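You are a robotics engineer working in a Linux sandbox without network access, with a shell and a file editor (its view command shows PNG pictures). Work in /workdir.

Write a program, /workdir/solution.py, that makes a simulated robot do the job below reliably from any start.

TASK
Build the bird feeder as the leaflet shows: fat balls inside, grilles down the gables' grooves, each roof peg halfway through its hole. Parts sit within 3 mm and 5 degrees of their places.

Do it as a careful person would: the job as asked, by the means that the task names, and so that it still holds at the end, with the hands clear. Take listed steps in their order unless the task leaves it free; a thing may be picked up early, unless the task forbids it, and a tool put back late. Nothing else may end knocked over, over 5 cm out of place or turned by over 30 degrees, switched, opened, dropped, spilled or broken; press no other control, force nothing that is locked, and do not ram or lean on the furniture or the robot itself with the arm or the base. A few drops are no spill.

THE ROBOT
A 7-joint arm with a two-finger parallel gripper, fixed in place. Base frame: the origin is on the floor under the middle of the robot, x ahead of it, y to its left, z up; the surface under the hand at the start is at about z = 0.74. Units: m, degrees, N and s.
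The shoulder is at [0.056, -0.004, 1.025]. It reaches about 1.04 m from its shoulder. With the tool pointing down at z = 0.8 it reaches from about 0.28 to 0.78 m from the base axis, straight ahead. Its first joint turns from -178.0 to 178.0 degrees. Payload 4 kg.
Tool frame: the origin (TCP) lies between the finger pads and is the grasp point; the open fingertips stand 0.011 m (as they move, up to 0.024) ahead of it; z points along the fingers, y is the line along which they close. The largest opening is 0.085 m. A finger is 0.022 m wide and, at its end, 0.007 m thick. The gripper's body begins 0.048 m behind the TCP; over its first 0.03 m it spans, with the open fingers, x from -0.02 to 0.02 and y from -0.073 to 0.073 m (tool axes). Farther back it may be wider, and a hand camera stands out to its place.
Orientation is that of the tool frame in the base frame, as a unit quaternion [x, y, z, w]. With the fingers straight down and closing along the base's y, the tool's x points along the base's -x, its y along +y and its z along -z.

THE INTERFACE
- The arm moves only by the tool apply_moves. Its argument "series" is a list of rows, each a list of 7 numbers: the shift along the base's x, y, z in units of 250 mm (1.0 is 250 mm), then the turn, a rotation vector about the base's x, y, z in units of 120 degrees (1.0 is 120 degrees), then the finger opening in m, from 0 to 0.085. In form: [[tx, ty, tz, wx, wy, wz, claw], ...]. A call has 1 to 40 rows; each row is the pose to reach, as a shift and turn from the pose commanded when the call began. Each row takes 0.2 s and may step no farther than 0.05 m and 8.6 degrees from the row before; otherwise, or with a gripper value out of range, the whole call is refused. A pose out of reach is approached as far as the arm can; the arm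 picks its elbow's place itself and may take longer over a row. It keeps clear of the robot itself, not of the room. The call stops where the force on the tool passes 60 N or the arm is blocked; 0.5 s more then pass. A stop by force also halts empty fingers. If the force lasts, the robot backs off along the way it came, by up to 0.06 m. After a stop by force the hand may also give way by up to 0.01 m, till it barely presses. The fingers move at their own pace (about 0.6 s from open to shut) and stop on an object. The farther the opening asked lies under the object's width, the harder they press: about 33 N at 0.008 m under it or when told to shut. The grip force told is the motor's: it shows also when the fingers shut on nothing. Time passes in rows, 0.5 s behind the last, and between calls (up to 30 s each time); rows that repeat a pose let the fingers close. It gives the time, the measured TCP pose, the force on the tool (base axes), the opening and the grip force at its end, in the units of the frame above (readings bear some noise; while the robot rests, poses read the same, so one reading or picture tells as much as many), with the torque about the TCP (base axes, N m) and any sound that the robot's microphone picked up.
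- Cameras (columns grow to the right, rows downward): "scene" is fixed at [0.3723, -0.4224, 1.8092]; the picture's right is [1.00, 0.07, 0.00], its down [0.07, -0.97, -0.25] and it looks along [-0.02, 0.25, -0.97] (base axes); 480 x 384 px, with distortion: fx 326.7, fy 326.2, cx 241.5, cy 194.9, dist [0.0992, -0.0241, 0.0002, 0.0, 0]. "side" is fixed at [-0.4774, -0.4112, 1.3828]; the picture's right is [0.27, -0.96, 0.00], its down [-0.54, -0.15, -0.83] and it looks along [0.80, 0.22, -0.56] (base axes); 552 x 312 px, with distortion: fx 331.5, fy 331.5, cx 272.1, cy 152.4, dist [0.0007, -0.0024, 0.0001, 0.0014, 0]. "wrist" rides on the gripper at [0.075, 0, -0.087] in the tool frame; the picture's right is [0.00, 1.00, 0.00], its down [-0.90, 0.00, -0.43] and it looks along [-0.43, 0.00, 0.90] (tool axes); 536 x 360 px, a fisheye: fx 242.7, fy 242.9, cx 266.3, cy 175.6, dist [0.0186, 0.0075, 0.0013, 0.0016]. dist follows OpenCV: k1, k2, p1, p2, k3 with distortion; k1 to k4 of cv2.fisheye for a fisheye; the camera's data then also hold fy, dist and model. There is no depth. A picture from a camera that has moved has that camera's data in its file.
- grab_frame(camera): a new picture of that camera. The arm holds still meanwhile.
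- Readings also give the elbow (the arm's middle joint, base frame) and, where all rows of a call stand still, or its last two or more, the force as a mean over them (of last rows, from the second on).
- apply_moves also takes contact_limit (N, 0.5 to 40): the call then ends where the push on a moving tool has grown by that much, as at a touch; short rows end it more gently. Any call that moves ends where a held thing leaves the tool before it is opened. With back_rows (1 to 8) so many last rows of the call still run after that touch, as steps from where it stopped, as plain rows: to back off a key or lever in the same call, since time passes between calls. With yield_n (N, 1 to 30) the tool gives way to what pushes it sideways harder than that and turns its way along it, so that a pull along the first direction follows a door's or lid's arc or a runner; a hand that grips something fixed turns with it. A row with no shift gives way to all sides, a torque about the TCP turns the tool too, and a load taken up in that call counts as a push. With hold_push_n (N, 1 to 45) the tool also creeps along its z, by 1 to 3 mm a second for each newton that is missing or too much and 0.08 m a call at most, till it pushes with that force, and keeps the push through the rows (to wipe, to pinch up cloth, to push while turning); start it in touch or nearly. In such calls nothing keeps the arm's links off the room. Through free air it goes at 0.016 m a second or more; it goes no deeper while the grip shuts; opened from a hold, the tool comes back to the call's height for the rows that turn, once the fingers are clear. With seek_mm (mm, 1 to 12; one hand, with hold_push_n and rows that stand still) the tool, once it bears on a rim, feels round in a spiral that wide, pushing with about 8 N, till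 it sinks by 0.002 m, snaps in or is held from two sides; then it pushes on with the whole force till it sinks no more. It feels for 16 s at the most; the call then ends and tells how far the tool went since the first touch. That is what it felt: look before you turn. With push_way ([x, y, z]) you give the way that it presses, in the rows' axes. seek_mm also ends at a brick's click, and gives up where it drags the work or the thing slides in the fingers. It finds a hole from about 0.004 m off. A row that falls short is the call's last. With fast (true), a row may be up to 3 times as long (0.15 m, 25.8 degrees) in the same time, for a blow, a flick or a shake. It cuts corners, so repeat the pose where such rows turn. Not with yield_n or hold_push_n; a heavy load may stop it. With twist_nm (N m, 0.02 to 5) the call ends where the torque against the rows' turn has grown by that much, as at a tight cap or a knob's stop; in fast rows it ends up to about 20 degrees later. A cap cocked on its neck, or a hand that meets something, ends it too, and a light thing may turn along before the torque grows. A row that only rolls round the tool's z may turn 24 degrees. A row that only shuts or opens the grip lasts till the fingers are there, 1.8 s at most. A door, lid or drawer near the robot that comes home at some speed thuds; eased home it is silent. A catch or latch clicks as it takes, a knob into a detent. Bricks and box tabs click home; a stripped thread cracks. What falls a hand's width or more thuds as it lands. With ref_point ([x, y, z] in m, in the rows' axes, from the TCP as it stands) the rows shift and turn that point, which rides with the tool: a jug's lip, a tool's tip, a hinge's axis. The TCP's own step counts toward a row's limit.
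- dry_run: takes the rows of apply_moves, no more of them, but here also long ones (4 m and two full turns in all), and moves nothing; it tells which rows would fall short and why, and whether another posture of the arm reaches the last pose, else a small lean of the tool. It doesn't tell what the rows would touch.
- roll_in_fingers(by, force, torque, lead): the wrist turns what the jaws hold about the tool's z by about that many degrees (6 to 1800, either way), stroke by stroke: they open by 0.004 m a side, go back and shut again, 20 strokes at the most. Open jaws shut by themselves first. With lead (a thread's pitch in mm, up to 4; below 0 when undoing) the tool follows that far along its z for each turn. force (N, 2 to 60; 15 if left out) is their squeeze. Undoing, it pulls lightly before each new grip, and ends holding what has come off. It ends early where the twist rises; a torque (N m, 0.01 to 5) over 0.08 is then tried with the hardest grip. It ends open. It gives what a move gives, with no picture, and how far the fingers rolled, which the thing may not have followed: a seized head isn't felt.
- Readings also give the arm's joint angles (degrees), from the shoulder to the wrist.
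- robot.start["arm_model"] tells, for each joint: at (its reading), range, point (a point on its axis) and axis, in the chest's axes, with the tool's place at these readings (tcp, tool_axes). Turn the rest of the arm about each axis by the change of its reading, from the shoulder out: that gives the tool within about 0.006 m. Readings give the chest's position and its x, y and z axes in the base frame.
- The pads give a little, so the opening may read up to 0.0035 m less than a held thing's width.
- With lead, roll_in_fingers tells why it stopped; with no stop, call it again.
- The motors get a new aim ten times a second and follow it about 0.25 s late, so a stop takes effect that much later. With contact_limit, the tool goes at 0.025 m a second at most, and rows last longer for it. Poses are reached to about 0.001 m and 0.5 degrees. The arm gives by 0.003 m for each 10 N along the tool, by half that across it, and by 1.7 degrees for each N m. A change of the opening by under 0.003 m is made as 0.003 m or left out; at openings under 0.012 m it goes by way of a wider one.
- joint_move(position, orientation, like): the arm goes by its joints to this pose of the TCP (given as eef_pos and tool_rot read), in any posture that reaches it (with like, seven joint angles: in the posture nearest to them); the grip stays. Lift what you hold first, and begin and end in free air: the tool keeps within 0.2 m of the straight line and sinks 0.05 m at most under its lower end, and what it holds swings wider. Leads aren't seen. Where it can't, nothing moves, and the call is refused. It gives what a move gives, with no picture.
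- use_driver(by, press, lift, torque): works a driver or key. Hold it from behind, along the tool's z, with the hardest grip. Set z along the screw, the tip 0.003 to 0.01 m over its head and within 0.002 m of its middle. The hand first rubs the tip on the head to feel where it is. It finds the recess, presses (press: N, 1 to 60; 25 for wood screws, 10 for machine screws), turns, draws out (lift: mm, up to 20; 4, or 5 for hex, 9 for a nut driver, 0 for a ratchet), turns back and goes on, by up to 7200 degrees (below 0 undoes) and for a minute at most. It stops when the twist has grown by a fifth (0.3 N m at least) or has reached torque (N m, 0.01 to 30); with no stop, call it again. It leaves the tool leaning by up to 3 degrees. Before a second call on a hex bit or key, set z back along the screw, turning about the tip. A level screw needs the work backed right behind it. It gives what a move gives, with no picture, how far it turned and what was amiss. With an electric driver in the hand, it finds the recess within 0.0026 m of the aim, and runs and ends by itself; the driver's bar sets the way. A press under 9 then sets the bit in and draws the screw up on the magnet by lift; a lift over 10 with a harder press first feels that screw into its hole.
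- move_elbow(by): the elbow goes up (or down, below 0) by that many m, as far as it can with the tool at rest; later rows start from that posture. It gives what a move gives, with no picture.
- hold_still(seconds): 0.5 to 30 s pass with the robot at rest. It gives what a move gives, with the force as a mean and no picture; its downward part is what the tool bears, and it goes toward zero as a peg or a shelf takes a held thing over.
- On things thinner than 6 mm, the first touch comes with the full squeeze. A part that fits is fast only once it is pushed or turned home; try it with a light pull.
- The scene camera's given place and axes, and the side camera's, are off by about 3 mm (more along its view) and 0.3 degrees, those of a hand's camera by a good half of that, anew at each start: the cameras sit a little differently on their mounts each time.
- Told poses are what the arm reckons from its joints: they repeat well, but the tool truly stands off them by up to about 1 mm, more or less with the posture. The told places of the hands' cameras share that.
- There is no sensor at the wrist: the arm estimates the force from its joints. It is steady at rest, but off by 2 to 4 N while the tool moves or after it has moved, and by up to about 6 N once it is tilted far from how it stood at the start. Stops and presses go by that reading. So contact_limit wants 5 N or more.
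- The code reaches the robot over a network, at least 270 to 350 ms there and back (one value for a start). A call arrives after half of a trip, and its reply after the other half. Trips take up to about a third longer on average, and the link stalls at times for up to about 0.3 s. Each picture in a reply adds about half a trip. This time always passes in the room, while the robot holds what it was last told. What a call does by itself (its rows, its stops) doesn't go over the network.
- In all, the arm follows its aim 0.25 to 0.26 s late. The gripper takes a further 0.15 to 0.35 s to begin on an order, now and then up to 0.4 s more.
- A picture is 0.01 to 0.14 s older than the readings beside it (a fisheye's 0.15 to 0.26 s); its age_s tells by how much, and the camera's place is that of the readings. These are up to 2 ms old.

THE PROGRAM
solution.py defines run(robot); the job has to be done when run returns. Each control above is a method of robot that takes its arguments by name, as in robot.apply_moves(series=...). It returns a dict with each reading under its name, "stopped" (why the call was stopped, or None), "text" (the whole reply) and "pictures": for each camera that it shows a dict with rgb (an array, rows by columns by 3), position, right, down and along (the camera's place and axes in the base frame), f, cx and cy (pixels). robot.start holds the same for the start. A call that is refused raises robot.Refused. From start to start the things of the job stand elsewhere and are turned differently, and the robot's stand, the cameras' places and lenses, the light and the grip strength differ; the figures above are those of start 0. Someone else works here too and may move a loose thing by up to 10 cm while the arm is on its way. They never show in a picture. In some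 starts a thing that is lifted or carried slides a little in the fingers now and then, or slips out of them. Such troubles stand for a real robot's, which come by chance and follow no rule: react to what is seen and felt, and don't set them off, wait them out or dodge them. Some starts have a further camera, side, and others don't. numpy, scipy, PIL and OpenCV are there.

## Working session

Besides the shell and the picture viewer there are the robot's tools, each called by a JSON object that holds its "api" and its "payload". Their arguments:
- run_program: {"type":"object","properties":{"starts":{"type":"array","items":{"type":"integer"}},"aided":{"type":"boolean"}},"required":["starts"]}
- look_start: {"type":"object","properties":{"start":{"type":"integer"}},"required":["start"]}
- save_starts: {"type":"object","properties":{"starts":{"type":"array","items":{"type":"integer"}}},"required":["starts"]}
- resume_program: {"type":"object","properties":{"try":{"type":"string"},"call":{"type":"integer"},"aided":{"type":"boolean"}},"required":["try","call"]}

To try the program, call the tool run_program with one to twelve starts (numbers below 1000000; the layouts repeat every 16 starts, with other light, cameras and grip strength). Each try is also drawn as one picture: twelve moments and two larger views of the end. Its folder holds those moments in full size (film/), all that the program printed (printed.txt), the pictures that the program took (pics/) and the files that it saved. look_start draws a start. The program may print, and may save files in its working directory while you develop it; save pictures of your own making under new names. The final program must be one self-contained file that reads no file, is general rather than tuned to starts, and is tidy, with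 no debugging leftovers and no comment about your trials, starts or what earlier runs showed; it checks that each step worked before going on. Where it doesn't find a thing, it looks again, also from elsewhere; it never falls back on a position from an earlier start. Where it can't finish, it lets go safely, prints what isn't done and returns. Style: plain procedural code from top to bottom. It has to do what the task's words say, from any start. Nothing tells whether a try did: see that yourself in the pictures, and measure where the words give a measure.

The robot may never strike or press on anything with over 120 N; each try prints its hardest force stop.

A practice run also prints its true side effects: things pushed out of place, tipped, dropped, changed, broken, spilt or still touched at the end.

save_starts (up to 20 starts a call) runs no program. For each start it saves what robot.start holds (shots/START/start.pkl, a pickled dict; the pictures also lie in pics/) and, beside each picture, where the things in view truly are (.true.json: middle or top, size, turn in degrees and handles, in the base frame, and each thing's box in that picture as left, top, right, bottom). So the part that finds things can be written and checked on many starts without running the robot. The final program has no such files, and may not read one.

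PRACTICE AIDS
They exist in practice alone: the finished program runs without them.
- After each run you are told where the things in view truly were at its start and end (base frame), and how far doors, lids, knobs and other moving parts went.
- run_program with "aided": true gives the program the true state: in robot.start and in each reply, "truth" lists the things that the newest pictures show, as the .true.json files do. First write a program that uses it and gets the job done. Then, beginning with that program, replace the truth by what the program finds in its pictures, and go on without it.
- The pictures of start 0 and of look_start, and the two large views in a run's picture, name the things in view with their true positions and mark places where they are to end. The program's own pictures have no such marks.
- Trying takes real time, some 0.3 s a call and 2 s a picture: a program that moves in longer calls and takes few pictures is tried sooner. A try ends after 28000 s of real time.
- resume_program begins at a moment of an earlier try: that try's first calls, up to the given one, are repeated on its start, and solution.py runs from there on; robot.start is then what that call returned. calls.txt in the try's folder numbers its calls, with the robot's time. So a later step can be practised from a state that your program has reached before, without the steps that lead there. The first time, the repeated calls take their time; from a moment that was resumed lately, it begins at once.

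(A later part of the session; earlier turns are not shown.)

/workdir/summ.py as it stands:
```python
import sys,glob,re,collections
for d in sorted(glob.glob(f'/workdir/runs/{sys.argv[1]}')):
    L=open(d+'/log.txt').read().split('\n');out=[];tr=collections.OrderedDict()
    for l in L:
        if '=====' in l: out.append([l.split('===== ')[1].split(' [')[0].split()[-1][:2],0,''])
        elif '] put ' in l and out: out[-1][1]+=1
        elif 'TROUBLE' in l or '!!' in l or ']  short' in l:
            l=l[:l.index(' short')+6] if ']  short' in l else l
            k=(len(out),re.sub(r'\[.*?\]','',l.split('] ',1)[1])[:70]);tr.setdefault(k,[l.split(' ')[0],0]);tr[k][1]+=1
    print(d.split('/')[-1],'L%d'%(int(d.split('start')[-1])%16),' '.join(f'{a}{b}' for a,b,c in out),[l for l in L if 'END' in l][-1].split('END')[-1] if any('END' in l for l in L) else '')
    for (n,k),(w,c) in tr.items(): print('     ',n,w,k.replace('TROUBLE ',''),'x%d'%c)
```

```bash
cd /workdir && ls && wc -l src/*.py && python summ.py '023*'
```

```text
build.py
cam.py
dev.py
final_err.py
fitdev.py
grille_set.pkl
grille_set2.pkl
lg.sh
m1.py
m2.py
m3.py
m4.py
m5.py
mkresume.py
moves.py
moves2.py
pics
runs
shots
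slides.py
solution.py
src
start0
sub.py
summ.py
t1.py
t10.py
t2.py
t3.py
t4.py
t5.py
t6.py
t7.py
t8.py
t9.py
t_bench.py
t_col.py
t_cups.py
t_fit.py
t_fit2.py
t_g.py
t_g3.py
t_g4.py
t_grille.py
t_grille2.py
t_gset.py
t_peg.py
t_search.py
t_sup.py
t_survey.py
t_zoom.py
tail_data.py
tail_exp1.py
tail_exp2.py
tail_log.py
tail_resume.py
tr.py
v
vs.py
x1.py
x2.py
x3.py
x4.py
x5.py
xlib.py
  144 src/a_geometry.py
  149 src/b_models.py
  359 src/c_sight.py
  166 src/d_motion.py
  161 src/e_find.py
  360 src/f_handle.py
  133 src/g_run.py
 1472 total
023_start401 L1 ga4 ga1 ba1 ba1 ba1 pe1 pe1 cu1 cu1 gr1 gr1 ro1 pe1 pe1 pe0 pe0  real 1498 cpu 134 clock 1004.3
023_start402 L2 ga1 ga1 ba1 ba1 ba1 pe1 pe1 cu4 cu1 gr1 gr1 ro1 pe2 pe2 pe0 pe0  real 1732 cpu 145 clock 1152.6
      8 [230/71] the sunflower seed cup isn't where it was x1
      14 [494/136] the roof peg isn't where it was x1
023_start403 L3 ga2 ga1 ba1 ba1 ba1 pe1 pe1 cu1 cu1 gr1 gr1 ro1 pe3 pe1 pe0 pe0  real 1546 cpu 131 clock 1044.6
023_start404 L4 ga1 ga2 ba1 ba1 ba1 pe1 pe1 cu1 cu0  real 1181 cpu 157 clock 766.4
      9 [285/80]  !! stopped in row 6: the held thing left the tool; the commanded pose x1
      9 [285/80]  short x1
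      9 [285/80] stopped in row 6: the held thing left the tool; the commanded  x1
      9 [297/85] there is no way to grip the peanut cup x9
023_start405 L5 ga1 ga2 ba1 ba1 ba1 pe1 pe1 cu1 cu1 gr1 gr1 ro1 pe1 pe1 pe0 pe0  real 1589 cpu 138 clock 1035.8
023_start407 L7 ga1 ga7 ba1 ba1 ba1 pe1 pe1 cu1 cu1 gr0  real 1461 cpu 138 clock 1012.3
      10 [343/91] the grille isn't in the fingers as it was x1
      10 [403/94] the fingers missed the grille x1
      10 [413/97] the hand met something on its way to the grille x3
      10 [418/99] the grille isn't where it was x1
      10 [429/104] there is no way to grip the grille x4
023_start408 L8 ga1 ga1 ba1 ba1 ba1 pe1 pe1 cu83  real 1976 cpu 169 clock 1272.5
      8 [243/70]  short x39
      8 [245/71] the sunflower seed cup isn't where it was x1
      8 [256/74]  !! stopped in row 7: the force on the tool passed its limit at 60 N ( x1
      8 [256/74] stopped in row 7: the force on the tool passed its limit at 60 x1
      8 [262/76] no free way x3
      8 [307/83]  !! stopped in row 3: the force on the tool passed its limit at 70 N ( x1
      8 [319/84]  !! stopped in row 3: the arm was blocked (hand on something outside); x2
      8 [322/84] the sunflower seed cup doesn't go in x4
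023_start409 L9 ga1 ga2 ba1 ba1 ba1 pe1 pe1 cu1 cu1 gr1 gr1 ro1 pe1 pe1 pe0 pe0  real 1594 cpu 139 clock 1100.0
023_start410 L10 ga1 ga1 ba1 ba1 ba1 pe1 pe1 cu1 cu6 gr1 gr1 ro1 pe2 pe3 pe0 pe0  real 1620 cpu 140 clock 1092.5
023_start411 L11 ga3 ga1 ba1 ba1 ba1 pe1 pe1 cu1 cu1 gr1 gr1 ro1 pe1 pe1 pe0 pe0  real 1525 cpu 134 clock 1031.1
023_start412 L12 ga3 ga0  real 1343 cpu 198 clock 1041.1
      1 [39/16]  !! stopped in row 6: the held thing left the tool; the commanded pose x1
      1 [39/16]  short x1
      1 [39/16] stopped in row 6: the held thing left the tool; the commanded  x1
      2 [99/29] the gable isn't where it was x2
      2 [152/52] a gable wasn't found x8
023_start414 L14 ga3 ga1 ba1 ba1 ba1 pe1 pe1 cu1 cu4 gr1 gr1 ro1 pe1 pe1 pe0 pe0  real 1565 cpu 134 clock 1098.6
```

```bash
cd /workdir && cat src/a_geometry.py src/b_models.py src/c_sight.py
```

```text
"""Builds the bird feeder in the leaflet's order, guided by the wrist camera.

Lengths are in mm, angles in degrees, poses are 4 x 4 matrices. Work is done in the bench frame:
its origin is the middle of the feeder floor's top, x runs along the floor and y toward the leaflet.
"""
from itertools import islice, product
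from types import SimpleNamespace as Record

import cv2
import numpy as np
from numpy.linalg import inv, norm
from scipy.spatial import ConvexHull
from scipy.spatial.transform import Rotation

X, Y, Z = np.eye(3)
TABLE, BOARD = -36.0, -24.0
S = Record()


# ---------------------------------------------------------------- poses and solids

def shift(x=0.0, y=0.0, z=0.0):
    T = np.eye(4)
    T[:3, 3] = x, y, z
    return T


def turn(x=0.0, y=0.0, z=0.0):
    T = np.eye(4)
    T[:3, :3] = cv2.Rodrigues(np.radians([x, y, z]))[0]
    return T


def apply(T, points):
    return np.asarray(points, float) @ T[:3, :3].T + T[:3, 3]


def turn_between(A, B):
    return Rotation.from_matrix(B[:3, :3] @ A[:3, :3].T).as_rotvec(degrees=True)


def nudge(T, step):
    """T shifted by step[:3] and turned about its own origin by the rotation vector step[3:]."""
    moved = turn(*step[3:]) @ T
    moved[:3, 3] = T[:3, 3] + step[:3]
    return moved


def difference(A, B):
    return np.r_[B[:3, 3] - A[:3, 3], turn_between(A, B)]


def bearing(vector):
    return np.degrees(np.arctan2(vector[1], vector[0]))


def wrap(angle):
    return (angle + 180) % 360 - 180


def box(x0, x1, y0, y1, z0, z1):
    return np.array(list(product((x0, x1), (y0, y1), (z0, z1))), float)


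def ring(centre, radius, u=X, v=Y, count=24):
    a = np.arange(count)[:, None] * 2 * np.pi / count
    return np.array(centre, float) + radius * (np.cos(a) * u + np.sin(a) * v)


def sphere(radius, count):
    k = np.arange(count) + 0.5
    z, a = 1 - 2 * k / count, 2.39996 * k
    return radius * np.c_[np.sqrt(1 - z * z) * np.cos(a), np.sqrt(1 - z * z) * np.sin(a), z]


def planes_of(points):
    return np.unique(ConvexHull(points).equations.round(5), axis=0)


def depth_in(planes, points):
    return -(points @ planes[:, :3].T + planes[:, 3]).max(axis=1)


def line(a, b, side, other):
    """Samples along an edge: place, direction and the normals of the two faces that meet there."""
    a, b = np.array(a, float), np.array(b, float)
    length = norm(b - a)
    count = int(max(1, round(0.8 * length ** 0.7)))
    share = (np.arange(count)[:, None] + 1) / (count + 1)
    return np.c_[a + share * (b - a), np.tile(np.r_[(b - a) / length, side, other], (count, 1))]


def mark(corners, normal):
    """The rim of a hole or pocket in a flat face."""
    return np.vstack([line(a, b, normal, normal) for a, b in zip(corners, np.roll(corners, 1, axis=0))])


def rectangle(x0, x1, y0, y1, z):
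    return np.array([(x0, y0, z), (x1, y0, z), (x1, y1, z), (x0, y1, z)], float)


def shape(solids, marks=()):
    """A rigid thing made of convex solids, with the edges by which a camera sees it."""
    planes = [planes_of(points) for points in solids]
    edges = list(marks)
    for k, points in enumerate(solids):
        hull = ConvexHull(points)
        normals = hull.equations[:, :3]
        for face, corner in product(range(len(normals)), range(3)):
            other = hull.neighbors[face, corner]
            if other > face and normals[face] @ normals[other] < 0.9999:
                samples = line(*points[np.delete(hull.simplices[face], corner)], normals[face], normals[other])
                for inside in planes[:k] + planes[k + 1:]:
                    samples = samples[depth_in(inside, samples[:, :3]) < -0.2]
                edges.append(samples)
    points = np.vstack(solids)
    return Record(solids=solids, planes=planes, edges=np.vstack(edges), points=points)


def placed(T, solids):
    return [apply(T, points) for points in solids]


DIRECTIONS = np.vstack([sphere(1, 120), np.eye(3), -np.eye(3)])


def obstacle_set(solids):
    ways = np.vstack([DIRECTIONS] + [planes_of(points)[:, :3] for points in solids if len(points) < 20])
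    ways = -np.unique(ways.round(3), axis=0)
    points, starts = np.vstack(solids), np.cumsum([0] + [len(points) for points in solids[:-1]])
    return Record(points=points, starts=starts, ways=ways, near=np.minimum.reduceat(points @ ways.T, starts))


def clearance(T, solids, obstacles):
    """A lower bound of the distance between solids carried at T and a set of obstacles."""
    points, starts = apply(T, np.vstack(solids)), np.cumsum([0] + [len(points) for points in solids[:-1]])
    axes = T[:3, :3].T
    own = np.vstack([axes, np.cross(axes[:, None], np.eye(3)).reshape(9, 3)])
    own = own[norm(own, axis=1) > 0.05]
    own = np.vstack([own, -own]) / np.tile(norm(own, axis=1), 2)[:, None]
    near = np.hstack([obstacles.near, np.minimum.reduceat(obstacles.points @ own.T, obstacles.starts)])
    far = np.maximum.reduceat(points @ np.vstack([obstacles.ways, own]).T, starts)
    return (near[:, None] - far).max(axis=2).min()


# ---------------------------------------------------------------- the kit and the gripper

def floor_shape():
    solids, marks = [box(-160, 160, -80, 80, -24, 0)], []
    for sx, sy in product((-1, 1), (-1, 1)):
        solids.append(box(86 * sx, 106.6 * sx, 55 * sy, 77 * sy, 0, 24))
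    for x in (-88, 88):
        marks.append(mark(rectangle(x - 8.5, x + 8.5, -20.5, 20.5, 0), Z))
    for x, radius in ((-132, 21), (-52, 13), (0, 13), (52, 13), (132, 21)):
        marks.append(mark(ring((x, 0, 0), radius, count=16), Z))
    return shape(solids, marks)


def gable_shape():
    """Origin between the shoulders, grooves toward +x."""
    body = np.vstack([box(-7.9, 7.9, -44.7, 44.7, 0, 91.9), rectangle(-7.9, 7.9, -12, 12, 109.4)])
    crown = np.vstack([box(-7.9, 7.9, -11.7, 11.7, 109.4, 140), rectangle(-7.9, 7.9, -9.7, 9.7, 142)])
    marks = [mark(ring((8 * s, 0, 125), 5.4, Y, Z, 12), s * X) for s in (-1, 1)]
    marks += [line((8, y, 0), (8, y, 96), X, X) for y in (-34, -28, 28, 34)]
    return shape([body, crown, box(-7.9, 7.9, -19.8, 19.8, -17, 0)], marks)


def grille_shape():
    frame = np.array([(-76, 2, -32), (76, 2, -32), (76, 2, 32), (-76, 2, 32)], float)
    marks = [mark(frame, Y), mark(frame * (1, -1, 1), -Y)]
    for x, side, face in product(np.arange(-4.5, 5) * 13.82, (-1.2, 1.2), (-Y, Y)):
        marks.append(line((x + side, 0, -32), (x + side, 0, 32), face, face)[1::3])
    return shape([box(-84, 84, -2, 2, -40, 40)], marks)


def rod_shape(length):
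    return shape([np.vstack([ring((x, 0, 0), 5, Y, Z) for x in (-length / 2, length / 2)])])


def cup_shape():
    return shape([np.vstack([ring((0, 0, z), 20) for z in (-15, 15)])], [mark(ring((0, 0, 15), 17, count=16), Z)])


def roof_shape():
    """Origin in the middle of the ridge's top."""
    shell = np.vstack([rectangle(-112, 112, -21.4, 21.4, 0), box(-112, 112, -72, 72, -38, -30.3)])
    windows = [mark(rectangle(x - 9, x + 9, -13, 13, 0), Z) for x in (-88, 88)]
    return shape([shell, box(-34.5, 34.5, -8.5, 8.5, 0, 17.7)], windows)


def fingertip(opening):
    """How far the fingertips stand ahead of the TCP."""
    return np.sqrt(57.15 ** 2 - (opening / 2 - 5.2) ** 2) - 32.7


def finger_solids(opening):
    half, tip = opening / 2, fingertip(opening)
    knuckle = 63 + 10 * opening / 85
    links = np.vstack([box(-18, 18, half + 3, half + 20, tip - 50, tip - 40),
                       box(-18, 18, 22, knuckle, -97, -55 + opening / 4)])
    finger = [box(-11, 11, half, half + 7, tip - 38, tip), box(-11, 11, half, half + 13.5, tip - 45, tip - 7), links]
    return finger + [points * (1, -1, 1) for points in finger]


PALM = [box(-19, 19, -42, 42, -107, -50), box(-52, -30, -17, 17, -126, -87),
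        np.vstack([ring((0, 0, z), 39, count=12) for z in (-107, -240)]),
        np.vstack([ring((0, 0, z), radius, count=12) for z, radius in ((-240, 50), (-280, 64), (-340, 64), (-375, 35))])]
CAMERA = [np.array([(x, y, z) for x, z in ((77, -115), (99, -105), (88, -82), (64, -93)) for y in (-14, 14)], float),
          np.array([(x, y, z) for x, z in ((30, -115), (30, -131), (77, -115), (70, -100)) for y in (-14, 14)], float),
          box(35, 80, -46, 46, -174, -144)]


def hand_solids(opening):
    return finger_solids(opening) + PALM + CAMERA


def facing(heading, lean=0.0, roll=0.0):
    """Fingers down, the camera looking toward heading; lean swings the fingers that way, roll to the side."""
    return turn(z=heading) @ turn(x=roll, y=-lean) @ turn(y=180)


def grasp(point, width, depth, lean, cost=0.0, heading=180):
    """A tool pose in a part's frame, with the fingertips so deep beyond a point."""
    return Record(tool=shift(*point) @ facing(heading, lean) @ shift(z=depth - fingertip(width)), cost=cost)


def kind_of(name, form, colour, width, **more):
    """What is known of a kind of part.

    Finding: rests, period and levels are how it may lie; slack is how far a first guess may be off; twins are poses
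    that look nearly the same. Handling: spins are turns that leave it the same; entry is how far before its seat
    it first meets its neighbours; rack is what holds it on the board."""
    kind = Record(name=name, shape=form, colour=colour, width=width, hulls=form.solids, rests=[np.eye(4)], period=180,
                  levels=(TABLE, BOARD, 0), twins=[], filling=None, round_about="", spins=[np.eye(4), turn(z=180)],
                  reach=420, rack=[], squeeze=9, gape=16, tip=np.zeros(3),
                  lead_in=None, short=0, sides=((180, 15), (300, 5)), play=(1, 0.7, 1, 0.25, 1.2, 0.3),
                  sliding=(4, 0.5, 4, 0.4, 6, 0.4))
    vars(kind).update(more)
    kind.hull_planes = [planes_of(points) for points in kind.hulls]
    return kind


def rod_kind(name, length, rail, depths, **more):
    hull = np.vstack([ring((x, 0, 0), 5.2, Y, Z, 8) for x in (-length / 2, length / 2)])
    rolls = product((0, 180), (0, -4, 4, -8, 8, -12, 12, -17, 17, -24, 24, -34, 34))
    return kind_of(name, rod_shape(length), "pale", 10, hulls=[hull], round_about="x", levels=(TABLE, BOARD, -14, 0),
                   slack=(4, 2, 2, 0, 1, 3), spins=[turn(x=x) @ turn(z=z) for z, x in rolls],
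                   rack=[box(x - 3, x + 3, -15, 15, -15, -2) for x in (-rail, rail)],
                   grasps=[grasp((0, 0, 0), 10, depth, lean, 8 * k) for k, depth in enumerate(depths)
                           for lean in (0, -12, 12, -22, 22)], **more)


def cup_kind(name, colour, filling):
    hull = np.vstack([ring((0, 0, z), 20.4, count=12) for z in (-15, 15)])
    return kind_of(name, cup_shape(), colour, 40, hulls=[hull], filling=filling, round_about="z", period=1,
                   rests=[np.eye(4), turn(y=35), turn(y=90)], slack=(4, 4, 3, 15, 15, 0),
                   twins=[turn(x=180)] + [turn(*a * way) for a in (45, 95) for way in ring((0, 0, 0), 1, count=6)],
                   spins=[turn(z=z) for z in range(0, 360, 12)], entry=5, short=5, play=(0.1, 0.3, 0.1, 0.1, 0.1, 0.1),
                   grasps=[grasp((0, 0, z), 40, 10, lean, z) for z in (5, 9) for lean in (0, -25, -38, -52, -60, 25, 40, 56)])


FLOOR = kind_of("floor", floor_shape(), "orange", 0, levels=(BOARD,), slack=(6, 6, 1, 0.1, 0.1, 2))
GABLE = kind_of("gable", gable_shape(), "green", 24, levels=(BOARD,), slack=(6, 8, 2, 1, 1, 6), spins=[np.eye(4)],
                rack=[box(-30, 30, -36, 36, -18, 0)], entry=17, tip=-17 * Z, sides=((180, 15), (360, 0)),
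                grasps=[grasp((0, 0, 128), 24, 13, lean, 0, heading) for heading in (0, 180)
                        for lean in (0, -15, 15, 24, 32, 40)])
BALL = kind_of("fat ball", shape([sphere(24.7, 150)]), "pale", 49, hulls=[sphere(25.6, 40)], round_about="xyz",
               period=1, levels=(TABLE, BOARD, -19, 0), slack=(3, 3, 3, 0, 0, 0), reach=560, squeeze=5, entry=38,
               play=(0.2, 0.5, 0.2, 0, 0, 0), sliding=(4, 0.5, 4, 0, 0, 0),
               spins=[turn(z=z) @ turn(x=x, y=y)
                      for z, x, y in product(range(0, 360, 15), (0, -12, 12, -24, 24), (0, -12, 12, -24, 24, -36, 36))],
               grasps=[grasp((0, 0, 0), 49, 10, 0)])
PERCH = rod_kind("perch", 200, 70, (7, 3.5), entry=12,
                 lead_in=Record(corner=(100, 0, -5), tilt=3, margin=2.0, push=0.9, depth=7, wiggle=0))
PEG = rod_kind("roof peg", 56, 18, (4.5, 3.2), entry=15, short=21, tip=28 * X, sides=((200, 15), (290, 5)),
               play=(0.7, 0.5, 0.15, 0.1, 0.2, 0.3), sliding=(3, 0.5, 0.15, 0.1, 0.2, 0.3))
SEED_CUP = cup_kind("sunflower seed cup", "red", "dark")
NUT_CUP = cup_kind("peanut cup", "yellow", "nutty")
GRILLE = kind_of("grille", grille_shape(), "grey", 4, levels=(BOARD,), slack=(14, 4, 1, 1, 1, 2), entry=110, tip=-40 * Z,
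                 rack=[box(x - 13, x + 13, -12, 12, -40, -14) for x in (-78, 78)],
                 twins=[shift(-13.8), shift(13.8)] + [shift(z=13) @ turn(y=y) for y in (-10, 10)],
                 sides=((180, 15), (270, 25)), play=(0, 0.7, 0, 0.25, 0, 0.3), sliding=None,
                 lead_in=Record(corner=(-84, 0, -40), tilt=8, margin=7.5, push=1.5, depth=20, wiggle=1.6),
                 grasps=[grasp((28, 0, 36), 4, 22, lean) for lean in (0, 10)])
ROOF = kind_of("roof", roof_shape(), "red", 17, levels=(BOARD,), slack=(8, 8, 2, 2, 2, 5), entry=33,
               grasps=[grasp((0, 0, 9), 17, 7 - abs(lean) / 5, lean) for lean in (0, -12, 12)])

LEAFLET = [(GABLE, shift(-88)), (GABLE, shift(88) @ turn(z=180)),
           (BALL, shift(0, 0, 21)), (BALL, shift(-52, 0, 21)), (BALL, shift(52, 0, 21)),
           (PERCH, shift(0, 66, 17)), (PERCH, shift(0, -66, 17)),
           (SEED_CUP, shift(-132, 0, 5)), (NUT_CUP, shift(132, 0, 5)),
           (GRILLE, shift(0, 31, 40)), (GRILLE, shift(0, -31, 40)),
           (ROOF, shift(0, 0, 118)), (PEG, shift(-88, 0, 125)), (PEG, shift(88, 0, 125) @ turn(z=180))]

# ---------------------------------------------------------------- pictures

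MOUNT = shift(75, 0, -87.35) @ turn(y=-25.5) @ turn(z=90)


def make_view(picture, opening):
    base = shift(*1000 * np.array(picture["position"]))
    base[:3, :3] = Rotation.from_matrix(np.c_[picture["right"], picture["down"], picture["along"]]).as_matrix()
    rgb = cv2.GaussianBlur(picture["rgb"].astype(np.float32), (0, 0), 0.7)
    return Record(base=base, lens=picture, rgb=rgb, opening=opening, on_wrist=picture["model"] == "fisheye", maps={})


def camera_of(view):
    return inv(S.bench) @ view.base @ (S.mount_error if view.on_wrist else np.eye(4))


def tool_of(view):
    return inv(S.bench) @ view.base @ inv(MOUNT)


def project(view, points):
    """Pixels of points, and which of them lie in the picture."""
    x, y, z = apply(inv(camera_of(view)), points).T
    lens, k = view.lens, view.lens["dist"]
    radius = np.hypot(x, y) + 1e-9
    angle = np.minimum(np.arctan2(radius, z), 1.4)
    if view.on_wrist:
        scale = angle * np.polyval([k[3], k[2], k[1], k[0], 1], angle ** 2) / radius
    else:
        scale = np.tan(angle) * np.polyval([k[4], k[1], k[0], 1], np.tan(angle) ** 2) / radius
< truncated lines 325-391 >
...[:, 6:9] * edges[:, 9:12]).sum(axis=1)
    outline = one * two < 0
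    crease = (np.minimum(one, two) > 0.08) & ((bend < 0.87) | (bend > 0.99999))
    keep = (outline | crease) & (abs((sight * edges[:, 3:6]).sum(axis=1)) < 0.995)
    edges, outline = edges[keep], outline[keep]
    points = apply(T, edges[:, :3])
    keep = project(view, points)[1] & ~hidden(edges[:, :3], own_eye, kind.shape.planes, -0.3)
    keep &= ~hidden(points, eye, hand_planes(view), 0.8) & ~hidden(points, eye, others, -0.5)
    return edges[keep], outline[keep]


def match_edges(kind, T, view, edges, outline, width):
    """For each sample: its place, its pixels per mm across the edge, the offset seen and the trust in it."""
    points, R = apply(T, edges[:, :3]), T[:3, :3]
    pixels = project(view, points)[0]
    slopes = np.stack([project(view, points + 0.1 * axis)[0] - pixels for axis in np.eye(3)], axis=2) / 0.1
    along = np.einsum("nij,nj->ni", slopes, edges[:, 3:6] @ R.T)
    along /= norm(along, axis=1)[:, None] + 1e-9
    across = np.c_[along[:, 1], -along[:, 0]]
    gain = np.einsum("nij,ni->nj", slopes, across)
    outward = np.where((gain * ((edges[:, 6:9] + edges[:, 9:12]) @ R.T)).sum(axis=1) < 0, -1, 1)[:, None]
    across, gain = across * outward, gain * outward
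    steps = np.arange(-2 * width - 3, 2 * width + 3.1, 0.5)
    strip = pixels[:, None] + steps[None, :, None] * across[:, None]
    profile = sum(sample(view.rgb, strip + k * along[:, None]) for k in (-1.5, 0, 1.5)) / 3
    tint = sample(colour_map(view, kind.colour), strip)
    deeper = sample(colour_map(view, kind.colour), strip[:, :-8] - 2 * across[:, None])
    contrast = norm(profile[:, 2:] - profile[:, :-2], axis=2)[:, 2:-2] / S.white.mean()
    before, here, after = contrast[:, :-2], contrast[:, 1:-1], contrast[:, 2:]
    peak = (here > before) & (here >= after)
    offset = steps[4:-4] + peak * 0.25 * (before - after) / np.minimum(before - 2 * here + after, -1e-9)
    inner, outer = np.maximum(tint[:, :-8], deeper), tint[:, 8:]
    fitting = np.where(outline[:, None] & (kind.colour != "grey"), inner * (1 - 0.6 * outer), np.maximum(inner, outer))
    trust = peak * here ** 2 / (here ** 2 + 0.04 ** 2) * (0.1 + 0.9 * fitting) * np.exp(-(offset / width) ** 2 / 4)
    best = (trust * np.sqrt(here) * np.exp(-(offset / width) ** 2 / 4)).argmax(axis=1)
    index = np.arange(len(best))
    return points, gain, offset[index, best], trust[index, best]


def fit(kind, T, views, spread, frame=None, others=(), widths=(5, 3.5, 2.5, 1.7, 1.2, 0.9, 0.9)):
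    """Moves a part's pose until its edges lie on those in the views.

    spread is how far it may be off along and about the axes of frame. Gives the pose and the share of edges seen."""
    frame = shift(*T[:3, 3]) if frame is None else frame
    total, support, shown = np.zeros(6), 0.0, []
    for step, width in enumerate(widths):
        if step % 3 == 0:
            shown = [(view, *visible_edges(kind, T, view, list(others))) for view in views]
        matches = [match_edges(kind, T, *entry, width) for entry in shown if len(entry[1])]
        if sum(len(m[0]) for m in matches) < 6:
            return T, 0.0
        points, gain, offset, trust = (np.concatenate(column) for column in zip(*matches))
        gain = gain @ frame[:3, :3]
        rows = np.c_[gain, np.radians(np.cross(apply(inv(frame), points), gain))]
        weight = trust * min(1.0, 100 / len(trust)) / max(1.0, width / 2) ** 2
        stiffness = 1 / np.square(spread)
        change = np.linalg.solve((rows.T * weight) @ rows + np.diag(stiffness),
                                 (rows.T * weight) @ offset - stiffness * total)
        total += change
        T = frame @ shift(*change[:3]) @ turn(*change[3:]) @ inv(frame) @ T
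        support = trust.sum() / (len(trust) + 5)
    return T, support


def calibrate(kind, T, views):
    """Fits the floor's pose and the wrist camera's true seat together; each view may be a little off by itself."""
    total, stiffness = np.zeros(12), 1 / np.square([9, 9, 9, 0.1, 0.1, 3, 1.5, 1.5, 2, 0.2, 0.2, 0.2])
    scatter = np.diag(1 / np.square([0.3, 0.3, 0.3, 0.06, 0.06, 0.06]))
    for width in (4, 3, 2, 1.5, 1, 1, 0.8, 0.8):
        normal, pull = np.diag(stiffness), -stiffness * total
        for view in views:
            edges, outline = visible_edges(kind, T, view, [])
            if len(edges) < 30:
                continue
            points, gain, offset, trust = match_edges(kind, T, view, edges, outline, width)
            camera = camera_of(view)
            turned = gain @ camera[:3, :3]
            rows = np.c_[gain, np.radians(np.cross(points - T[:3, 3], gain)),
                         -turned, -np.radians(np.cross(apply(inv(camera), points), turned))]
            square, side = (rows.T * trust) @ rows, (rows.T * trust) @ offset
            slack = square[:, 6:] @ inv(square[6:, 6:] + scatter)
            normal, pull = normal + square - slack @ square[6:], pull + side - slack @ side[6:]
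        change = np.linalg.solve(normal, pull)
        total += change
        T = nudge(T, change[:6])
        S.mount_error = S.mount_error @ shift(*change[6:9]) @ turn(*change[9:])
    return T


def without(view, image, solids):
    """A copy of an image with the solids' pixels set to 0."""
    image = image.copy()
    for points in solids:
        pixels, inside = project(view, (points[:, None] + points[::1 + len(points) // 16]).reshape(-1, 3) / 2)
        if inside.any():
            cv2.fillConvexPoly(image, cv2.convexHull(pixels.round().astype(np.int32)), 0)
    return image


def clear_of_hand(view):
    """1 where a picture shows the room, 0 where it shows the gripper."""
    if "clear" not in view.maps:
        hand = placed(tool_of(view), finger_solids(view.opening) + PALM[:1]) if view.on_wrist else []
        view.maps["clear"] = without(view, np.ones(view.rgb.shape[:2], np.float32), hand)
    return view.maps["clear"]


def from_above(views, images, xs, ys, z):
    """The mean of the views' images over a level grid, and how many views see each cell."""
    gx, gy = np.meshgrid(xs, ys)
    total, count = 0.0, 0.0
    for view, image in zip(views, images):
        pixels, inside = project(view, np.c_[gx.ravel(), gy.ravel(), np.full(gx.size, z)])
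        pixels = pixels.reshape(*gx.shape, 2)
        weight = inside.reshape(gx.shape) * sample(clear_of_hand(view), pixels)
        total, count = total + weight * sample(image, pixels), count + weight
    return (total / (count + 1e-6)).astype(np.float32), count


def floor_guesses(views):
    """Likely poses of the wooden floor on its grey board, seen in the base frame, the best first."""
    xs, ys = np.arange(-300, 1100, 5.0), np.arange(-900, 900, 5.0)
    u, v = np.meshgrid(np.arange(-300, 301, 5), np.arange(-300, 301, 5))
    tones = [np.log((view.rgb[..., 1] + 8) / (view.rgb[..., 2] + 8)) for view in views]
    tone, count = from_above(views, [np.clip(t - np.median(t), -0.4, 0.4) for t in tones], xs, ys, -8)
    guesses = []
    for yaw in range(0, 180, 3):
        x, y = apply(turn(z=-yaw), np.c_[u.ravel(), v.ravel(), np.zeros(u.size)]).T[:2].reshape(2, *u.shape)
        wood = (abs(x) < 156) & (abs(y) < 76)
        rim = (abs(x) < 200) & (abs(y) < 120) & ((abs(x) > 168) | (abs(y) > 88))
        score = cv2.filter2D(tone, -1, (wood / wood.sum() - rim / rim.sum()).astype(np.float32)) * (count > 0.5)
        row, column = np.unravel_index(score.argmax(), score.shape)
        away = bearing((xs[column], ys[row])) - 90
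        guesses.append((score.max(), shift(xs[column], ys[row]) @ turn(z=away + wrap(2 * (yaw - away)) / 2)))
    return [T for _, T in sorted(guesses, key=lambda guess: -guess[0])]


def board_white(view, floor):
    """The board's colour, read along the floor's near side."""
    points = [(x, y, BOARD) for x in range(-190, 150, 6) for y in range(-125, -94, 6)]
    pixels, inside = project(view, apply(floor, points))
    inside &= sample(clear_of_hand(view), pixels[None])[0] > 0.5
    return np.median(sample(view.rgb, pixels[None])[0][inside], axis=0) if inside.sum() > 40 else None


def probes(kind, R):
    """Points just inside and just beside the outline that a part turned by R shows from above, with their weights."""
    corners = apply(R, kind.shape.points)
    low, high = corners.min(axis=0), corners.max(axis=0)
    points = np.random.default_rng(0).uniform(low - (12, 12, 0), high + (12, 12, 0), (30000, 3))
    depth = np.max([depth_in(planes, points) for planes in moved_planes(R, kind.shape.planes)], axis=0)
    outline = ConvexHull(corners[:, :2]).equations
    beyond = (points[:, :2] @ outline[:, :2].T + outline[:, 2]).max(axis=1)
    inside = points[(depth > 1) & (beyond > -12)][:60]
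    beside = points[(beyond > 4) & (depth > -12) & (points[:, 2] > low[2] + min(0.5 * (high[2] - low[2]), 70) - 20)][:60]
    weights = np.r_[np.full(len(inside), 1 / len(inside)), np.full(len(beside), -0.8 / len(beside))]
    return np.vstack([inside, beside]), weights


def likely_places(kind, views, known):
    """Resting poses at which the views show the part's colour inside it and not around it, the best first."""
    cell, pad = 4, 38
    xs, ys = np.arange(-440.0, kind.reach, cell), np.arange(-290.0, 150, cell)
    colour = "mesh" if kind.colour == "grey" else kind.colour
    images = [without(view, colour_map(view, colour), known) for view in views]
    layers, poses = {}, []
    best, choice = np.zeros((len(ys), len(xs)), np.float32), np.zeros((len(ys), len(xs)), int)
    for rest in kind.rests:
        points, weights = probes(kind, rest)
        lowest, reach = apply(rest, kind.shape.points)[:, 2].min(), norm(points[:, :2], axis=1).max()
        for yaw, level in product(np.arange(0, kind.period if rest[2, 2] > 0.9 else 360, max(3, 360 / reach)), kind.levels):
            poses.append(shift(z=level - lowest) @ turn(z=yaw) @ rest)
            score = np.zeros_like(best)
            cells = np.round(apply(poses[-1] @ inv(rest), points) / cell).astype(int)
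            for (i, j, k), weight in zip(cells, weights.astype(np.float32)):
                if k not in layers:
                    mean, count = from_above(views, images, xs, ys, k * cell)
                    layers[k] = np.pad(mean * count / (count + 0.5), pad + 2)
                score += weight * layers[k][pad + 2 + j:, pad + 2 + i:][:len(ys), :len(xs)]
            choice[score > best] = len(poses) - 1
            best = np.maximum(best, score)
    places = []
    while len(places) < 7 and best.max() > 0.08:
        row, column = np.unravel_index(best.argmax(), best.shape)
        places.append((best.max(), shift(xs[column], ys[row]) @ poses[choice[row, column]]))
        cv2.circle(best, (int(column), int(row)), 6, 0, -1)
    return places


def clutter(views, points):
    """How far all views show outlines at some points, from 0 to 1: a sign that an unknown thing stands there."""
    seen = []
    for view in views:
        if "busy" not in view.maps:
            tone = cv2.GaussianBlur(np.log(view.rgb + 10), (0, 0), 1.0)
            slope = norm(np.dstack([cv2.Sobel(tone, -1, 1, 0), cv2.Sobel(tone, -1, 0, 1)]), axis=2) / 8
            view.maps["busy"] = cv2.GaussianBlur(cv2.dilate(ramp(slope, 0.06, 0.16), np.ones((9, 9))), (0, 0), 4)
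        seen.append(sample(view.maps["busy"], project(view, points)[0][None])[0])
    return np.min(seen, axis=0).mean()


def cup_agreement(kind, T, views, others):
    """How well the views show a cup's colour on its wall and bottom, and its seeds in its mouth."""
    disc = np.vstack([ring((0, 0, 0), r, count=r) for r in (5, 11)])
    wall = np.vstack([ring((0, 0, z), 20, count=14) for z in (-9, 0, 9)])
    points = apply(T, np.vstack([disc + 12 * Z, disc - 15 * Z, wall]))
    normals = np.vstack([0 * disc + Z, 0 * disc - Z, wall * (0.05, 0.05, 0)]) @ T[:3, :3].T
    mouth, total, weight = np.arange(len(points)) < len(disc), 0.0, 0.1
    for view in views:
        eye, (pixels, inside) = camera_of(view)[:3, 3], project(view, points)
        square = ramp(((eye - points) * normals).sum(axis=1) / norm(eye - points, axis=1), 0.25, 1)
        square *= inside & ~hidden(points, eye, hand_planes(view) + list(others), 0)
        seen = [sample(colour_map(view, colour), pixels[None])[0] for colour in (kind.filling, kind.colour)]
        total, weight = total + square @ np.where(mouth, *seen), weight + square.sum()
    return total / weight


def rail_agreement(T, views, others):
    """How clearly the views show a grille's top rail to end at both its ends and not before: its bars look like posts."""
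    xs, scores = np.arange(-86, 87, 2), []
    for view in views:
        eye = camera_of(view)[:3, 3]
        side = apply(inv(T), eye)[1] / norm(eye - T[:3, 3])
        points = apply(T, xs[:, None] * X + ((0, 2 * np.sign(side), 36) if abs(side) > 0.25 else (0, 0, 40)))
        pixels, shown = project(view, points)
        shown &= ~hidden(points, eye, hand_planes(view) + list(others), 0)
        colours = np.log(sample(view.rgb, pixels[None])[0] + 10)
        jump = norm(colours[2:] - colours[:-2], axis=1) * shown[2:] * shown[:-2]
        jump = jump / (jump + 0.1)
        scores.append(jump[0] + jump[-1] - jump[2:9].max() - jump[-9:-2].max())
    return ramp(np.mean(scores), -1, 0.4)


def grooves_forward(T, views, others):
    """A gable's pose, turned so that +x is the face on which the views show grooves."""
    evidence = 0.0
    for (sign, pose), view in product(((1, T), (-1, T @ turn(z=180))), views):
        edges, outline = visible_edges(GABLE, pose, view, others)
        sight = (inv(pose) @ camera_of(view))[:3, 3] - edges[:, :3]
        grooves = (edges[:, 6] + edges[:, 9] > 1.99) & (edges[:, 2] < 100) & (sight[:, 0] > 0.28 * norm(sight, axis=1))
        if grooves.any():
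            evidence += sign * (match_edges(GABLE, pose, view, edges[grooves], outline[grooves], 1.2)[3] - 0.38).sum()
    note('grooves', np.round(evidence, 2))
    return T if evidence > -2 else T @ turn(z=180)


def best_fit(kind, T, views, others, slack, frame=None, tries=8, twins=()):
    """The best of many fits begun around T. slack is how far it may be off, in the axes of frame or its own."""
    random, best = np.random.default_rng(1), (T, -1.0)
    for round_ in range(2):
        centre = best[0]
        own = centre if frame is None else frame
        steps = [np.zeros(6)] + list(random.normal(size=(tries - 1, 6)) * slack / (1 + round_))
        starts = [own @ shift(*step[:3]) @ turn(*step[3:]) @ inv(own) @ centre for step in steps]
        for start in starts + [centre @ twin for twin in twins]:
            pose, support = fit(kind, start, views, np.add(slack, 0.02), start if frame is None else frame, others)
            support *= cup_agreement(kind, pose, views, others) if kind.filling else 1
            support *= rail_agreement(pose, views, others) if kind is GRILLE else 1
            if support > best[1]:
                best = pose, support
    return best
```

```bash
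cd /workdir && sed -n 1,100p src/c_sight.py
```

```text
# ---------------------------------------------------------------- pictures

MOUNT = shift(75, 0, -87.35) @ turn(y=-25.5) @ turn(z=90)


def make_view(picture, opening):
    base = shift(*1000 * np.array(picture["position"]))
    base[:3, :3] = Rotation.from_matrix(np.c_[picture["right"], picture["down"], picture["along"]]).as_matrix()
    rgb = cv2.GaussianBlur(picture["rgb"].astype(np.float32), (0, 0), 0.7)
    return Record(base=base, lens=picture, rgb=rgb, opening=opening, on_wrist=picture["model"] == "fisheye", maps={})


def camera_of(view):
    return inv(S.bench) @ view.base @ (S.mount_error if view.on_wrist else np.eye(4))


def tool_of(view):
    return inv(S.bench) @ view.base @ inv(MOUNT)


def project(view, points):
    """Pixels of points, and which of them lie in the picture."""
    x, y, z = apply(inv(camera_of(view)), points).T
    lens, k = view.lens, view.lens["dist"]
    radius = np.hypot(x, y) + 1e-9
    angle = np.minimum(np.arctan2(radius, z), 1.4)
    if view.on_wrist:
        scale = angle * np.polyval([k[3], k[2], k[1], k[0], 1], angle ** 2) / radius
    else:
        scale = np.tan(angle) * np.polyval([k[4], k[1], k[0], 1], np.tan(angle) ** 2) / radius
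    pixels = np.c_[lens["f"] * x * scale + lens["cx"], lens["fy"] * y * scale + lens["cy"]]
    height, width = view.rgb.shape[:2]
    inside = (pixels > 3).all(axis=1) & (pixels < (width - 4, height - 4)).all(axis=1)
    return pixels, inside & (angle < (1.03 if view.on_wrist else 0.8))


def sample(image, pixels):
    pixels = pixels.astype(np.float32)
    return cv2.remap(image, pixels[..., 0], pixels[..., 1], cv2.INTER_LINEAR)


def moved_planes(T, planes):
    return [p @ inv(T) for p in planes]


def hand_planes(view):
    if not view.on_wrist:
        return []
    if "hand" not in view.maps:
        view.maps["hand"] = [planes_of(points) for points in finger_solids(view.opening) + PALM[:1]]
    return moved_planes(tool_of(view), view.maps["hand"])


def hidden(points, eye, blockers, grow):
    """Which points a convex blocker, grown by so many mm, hides from the eye."""
    if not blockers or not len(points):
        return np.zeros(len(points), bool)
    planes, starts = np.vstack(blockers), np.cumsum([0] + [len(p) for p in blockers[:-1]])
    rate = (points - eye) @ planes[:, :3].T + 1e-9
    crossing = (grow - planes[:, :3] @ eye - planes[:, 3]) / rate
    enter = np.maximum.reduceat(np.where(rate < 0, crossing, 0), starts, axis=1)
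    leave = np.minimum.reduceat(np.where(rate > 0, crossing, 1), starts, axis=1)
    return (np.maximum(enter, 0) < np.minimum(leave, 1)).any(axis=1)


def ramp(value, low, high):
    return np.clip((value - low) / (high - low), 0, 1)


def colour_map(view, colour):
    """How well each pixel fits a colour, from 0 to 1, with the board's grey as white."""
    if colour not in view.maps:
        red, green, blue = np.log(cv2.GaussianBlur(view.rgb, (0, 0), 0.6) / S.white + 0.03).transpose(2, 0, 1)
        warm, sallow = red - green, 2 * green - red - blue
        view.maps[colour] = {
            "green": lambda: ramp(warm - 0.1 * ramp(green, -1.0, -1.6), -0.08, -0.22),
            "red": lambda: ramp(sallow, -0.25, -0.55),
            "yellow": lambda: ramp(sallow, 0.22, 0.55) * ramp(warm, -0.08, 0.0),
            "nutty": lambda: ramp(warm, 0.25, 0.38) * ramp(abs(sallow), 0.4, 0.22),
            "dark": lambda: ramp(green, -0.5, -0.9) * ramp(abs(sallow), 0.6, 0.35),
            "orange": lambda: ramp(warm, 0.2, 0.32) * ramp(abs(sallow), 0.35, 0.22),
            "pale": lambda: (ramp(sallow, 0.03, 0.09) * ramp(sallow, 0.45, 0.3) * ramp(warm, 0.02, 0.08)
                             * ramp(warm, 0.38, 0.28) * ramp(green, -1.6, -1.1)),
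            "grey": lambda: ramp(np.hypot(warm, green - blue), 0.35, 0.15),
            "mesh": lambda: cv2.GaussianBlur(ramp(abs(green - cv2.GaussianBlur(green, (0, 0), 2.5)), 0.01, 0.06)
                                             * cv2.erode(colour_map(view, "grey"), np.ones((5, 5))), (0, 0), 1.5),
        }[colour]().astype(np.float32)
    return view.maps[colour]


def visible_edges(kind, T, view, others):
    """Edge samples that a view shows of a part at T, in the part's frame, and which are on its outline."""
    eye = camera_of(view)[:3, 3]
    own_eye, edges = apply(inv(T), eye), kind.shape.edges
    sight = (own_eye - edges[:, :3]) / norm(own_eye - edges[:, :3], axis=1)[:, None]
    one, two = (sight * edges[:, 6:9]).sum(axis=1), (sight * edges[:, 9:12]).sum(axis=1)
    bend = (edges[:, 6:9] * edges[:, 9:12]).sum(axis=1)
    outline = one * two < 0
    crease = (np.minimum(one, two) > 0.08) & ((bend < 0.87) | (bend > 0.99999))
```

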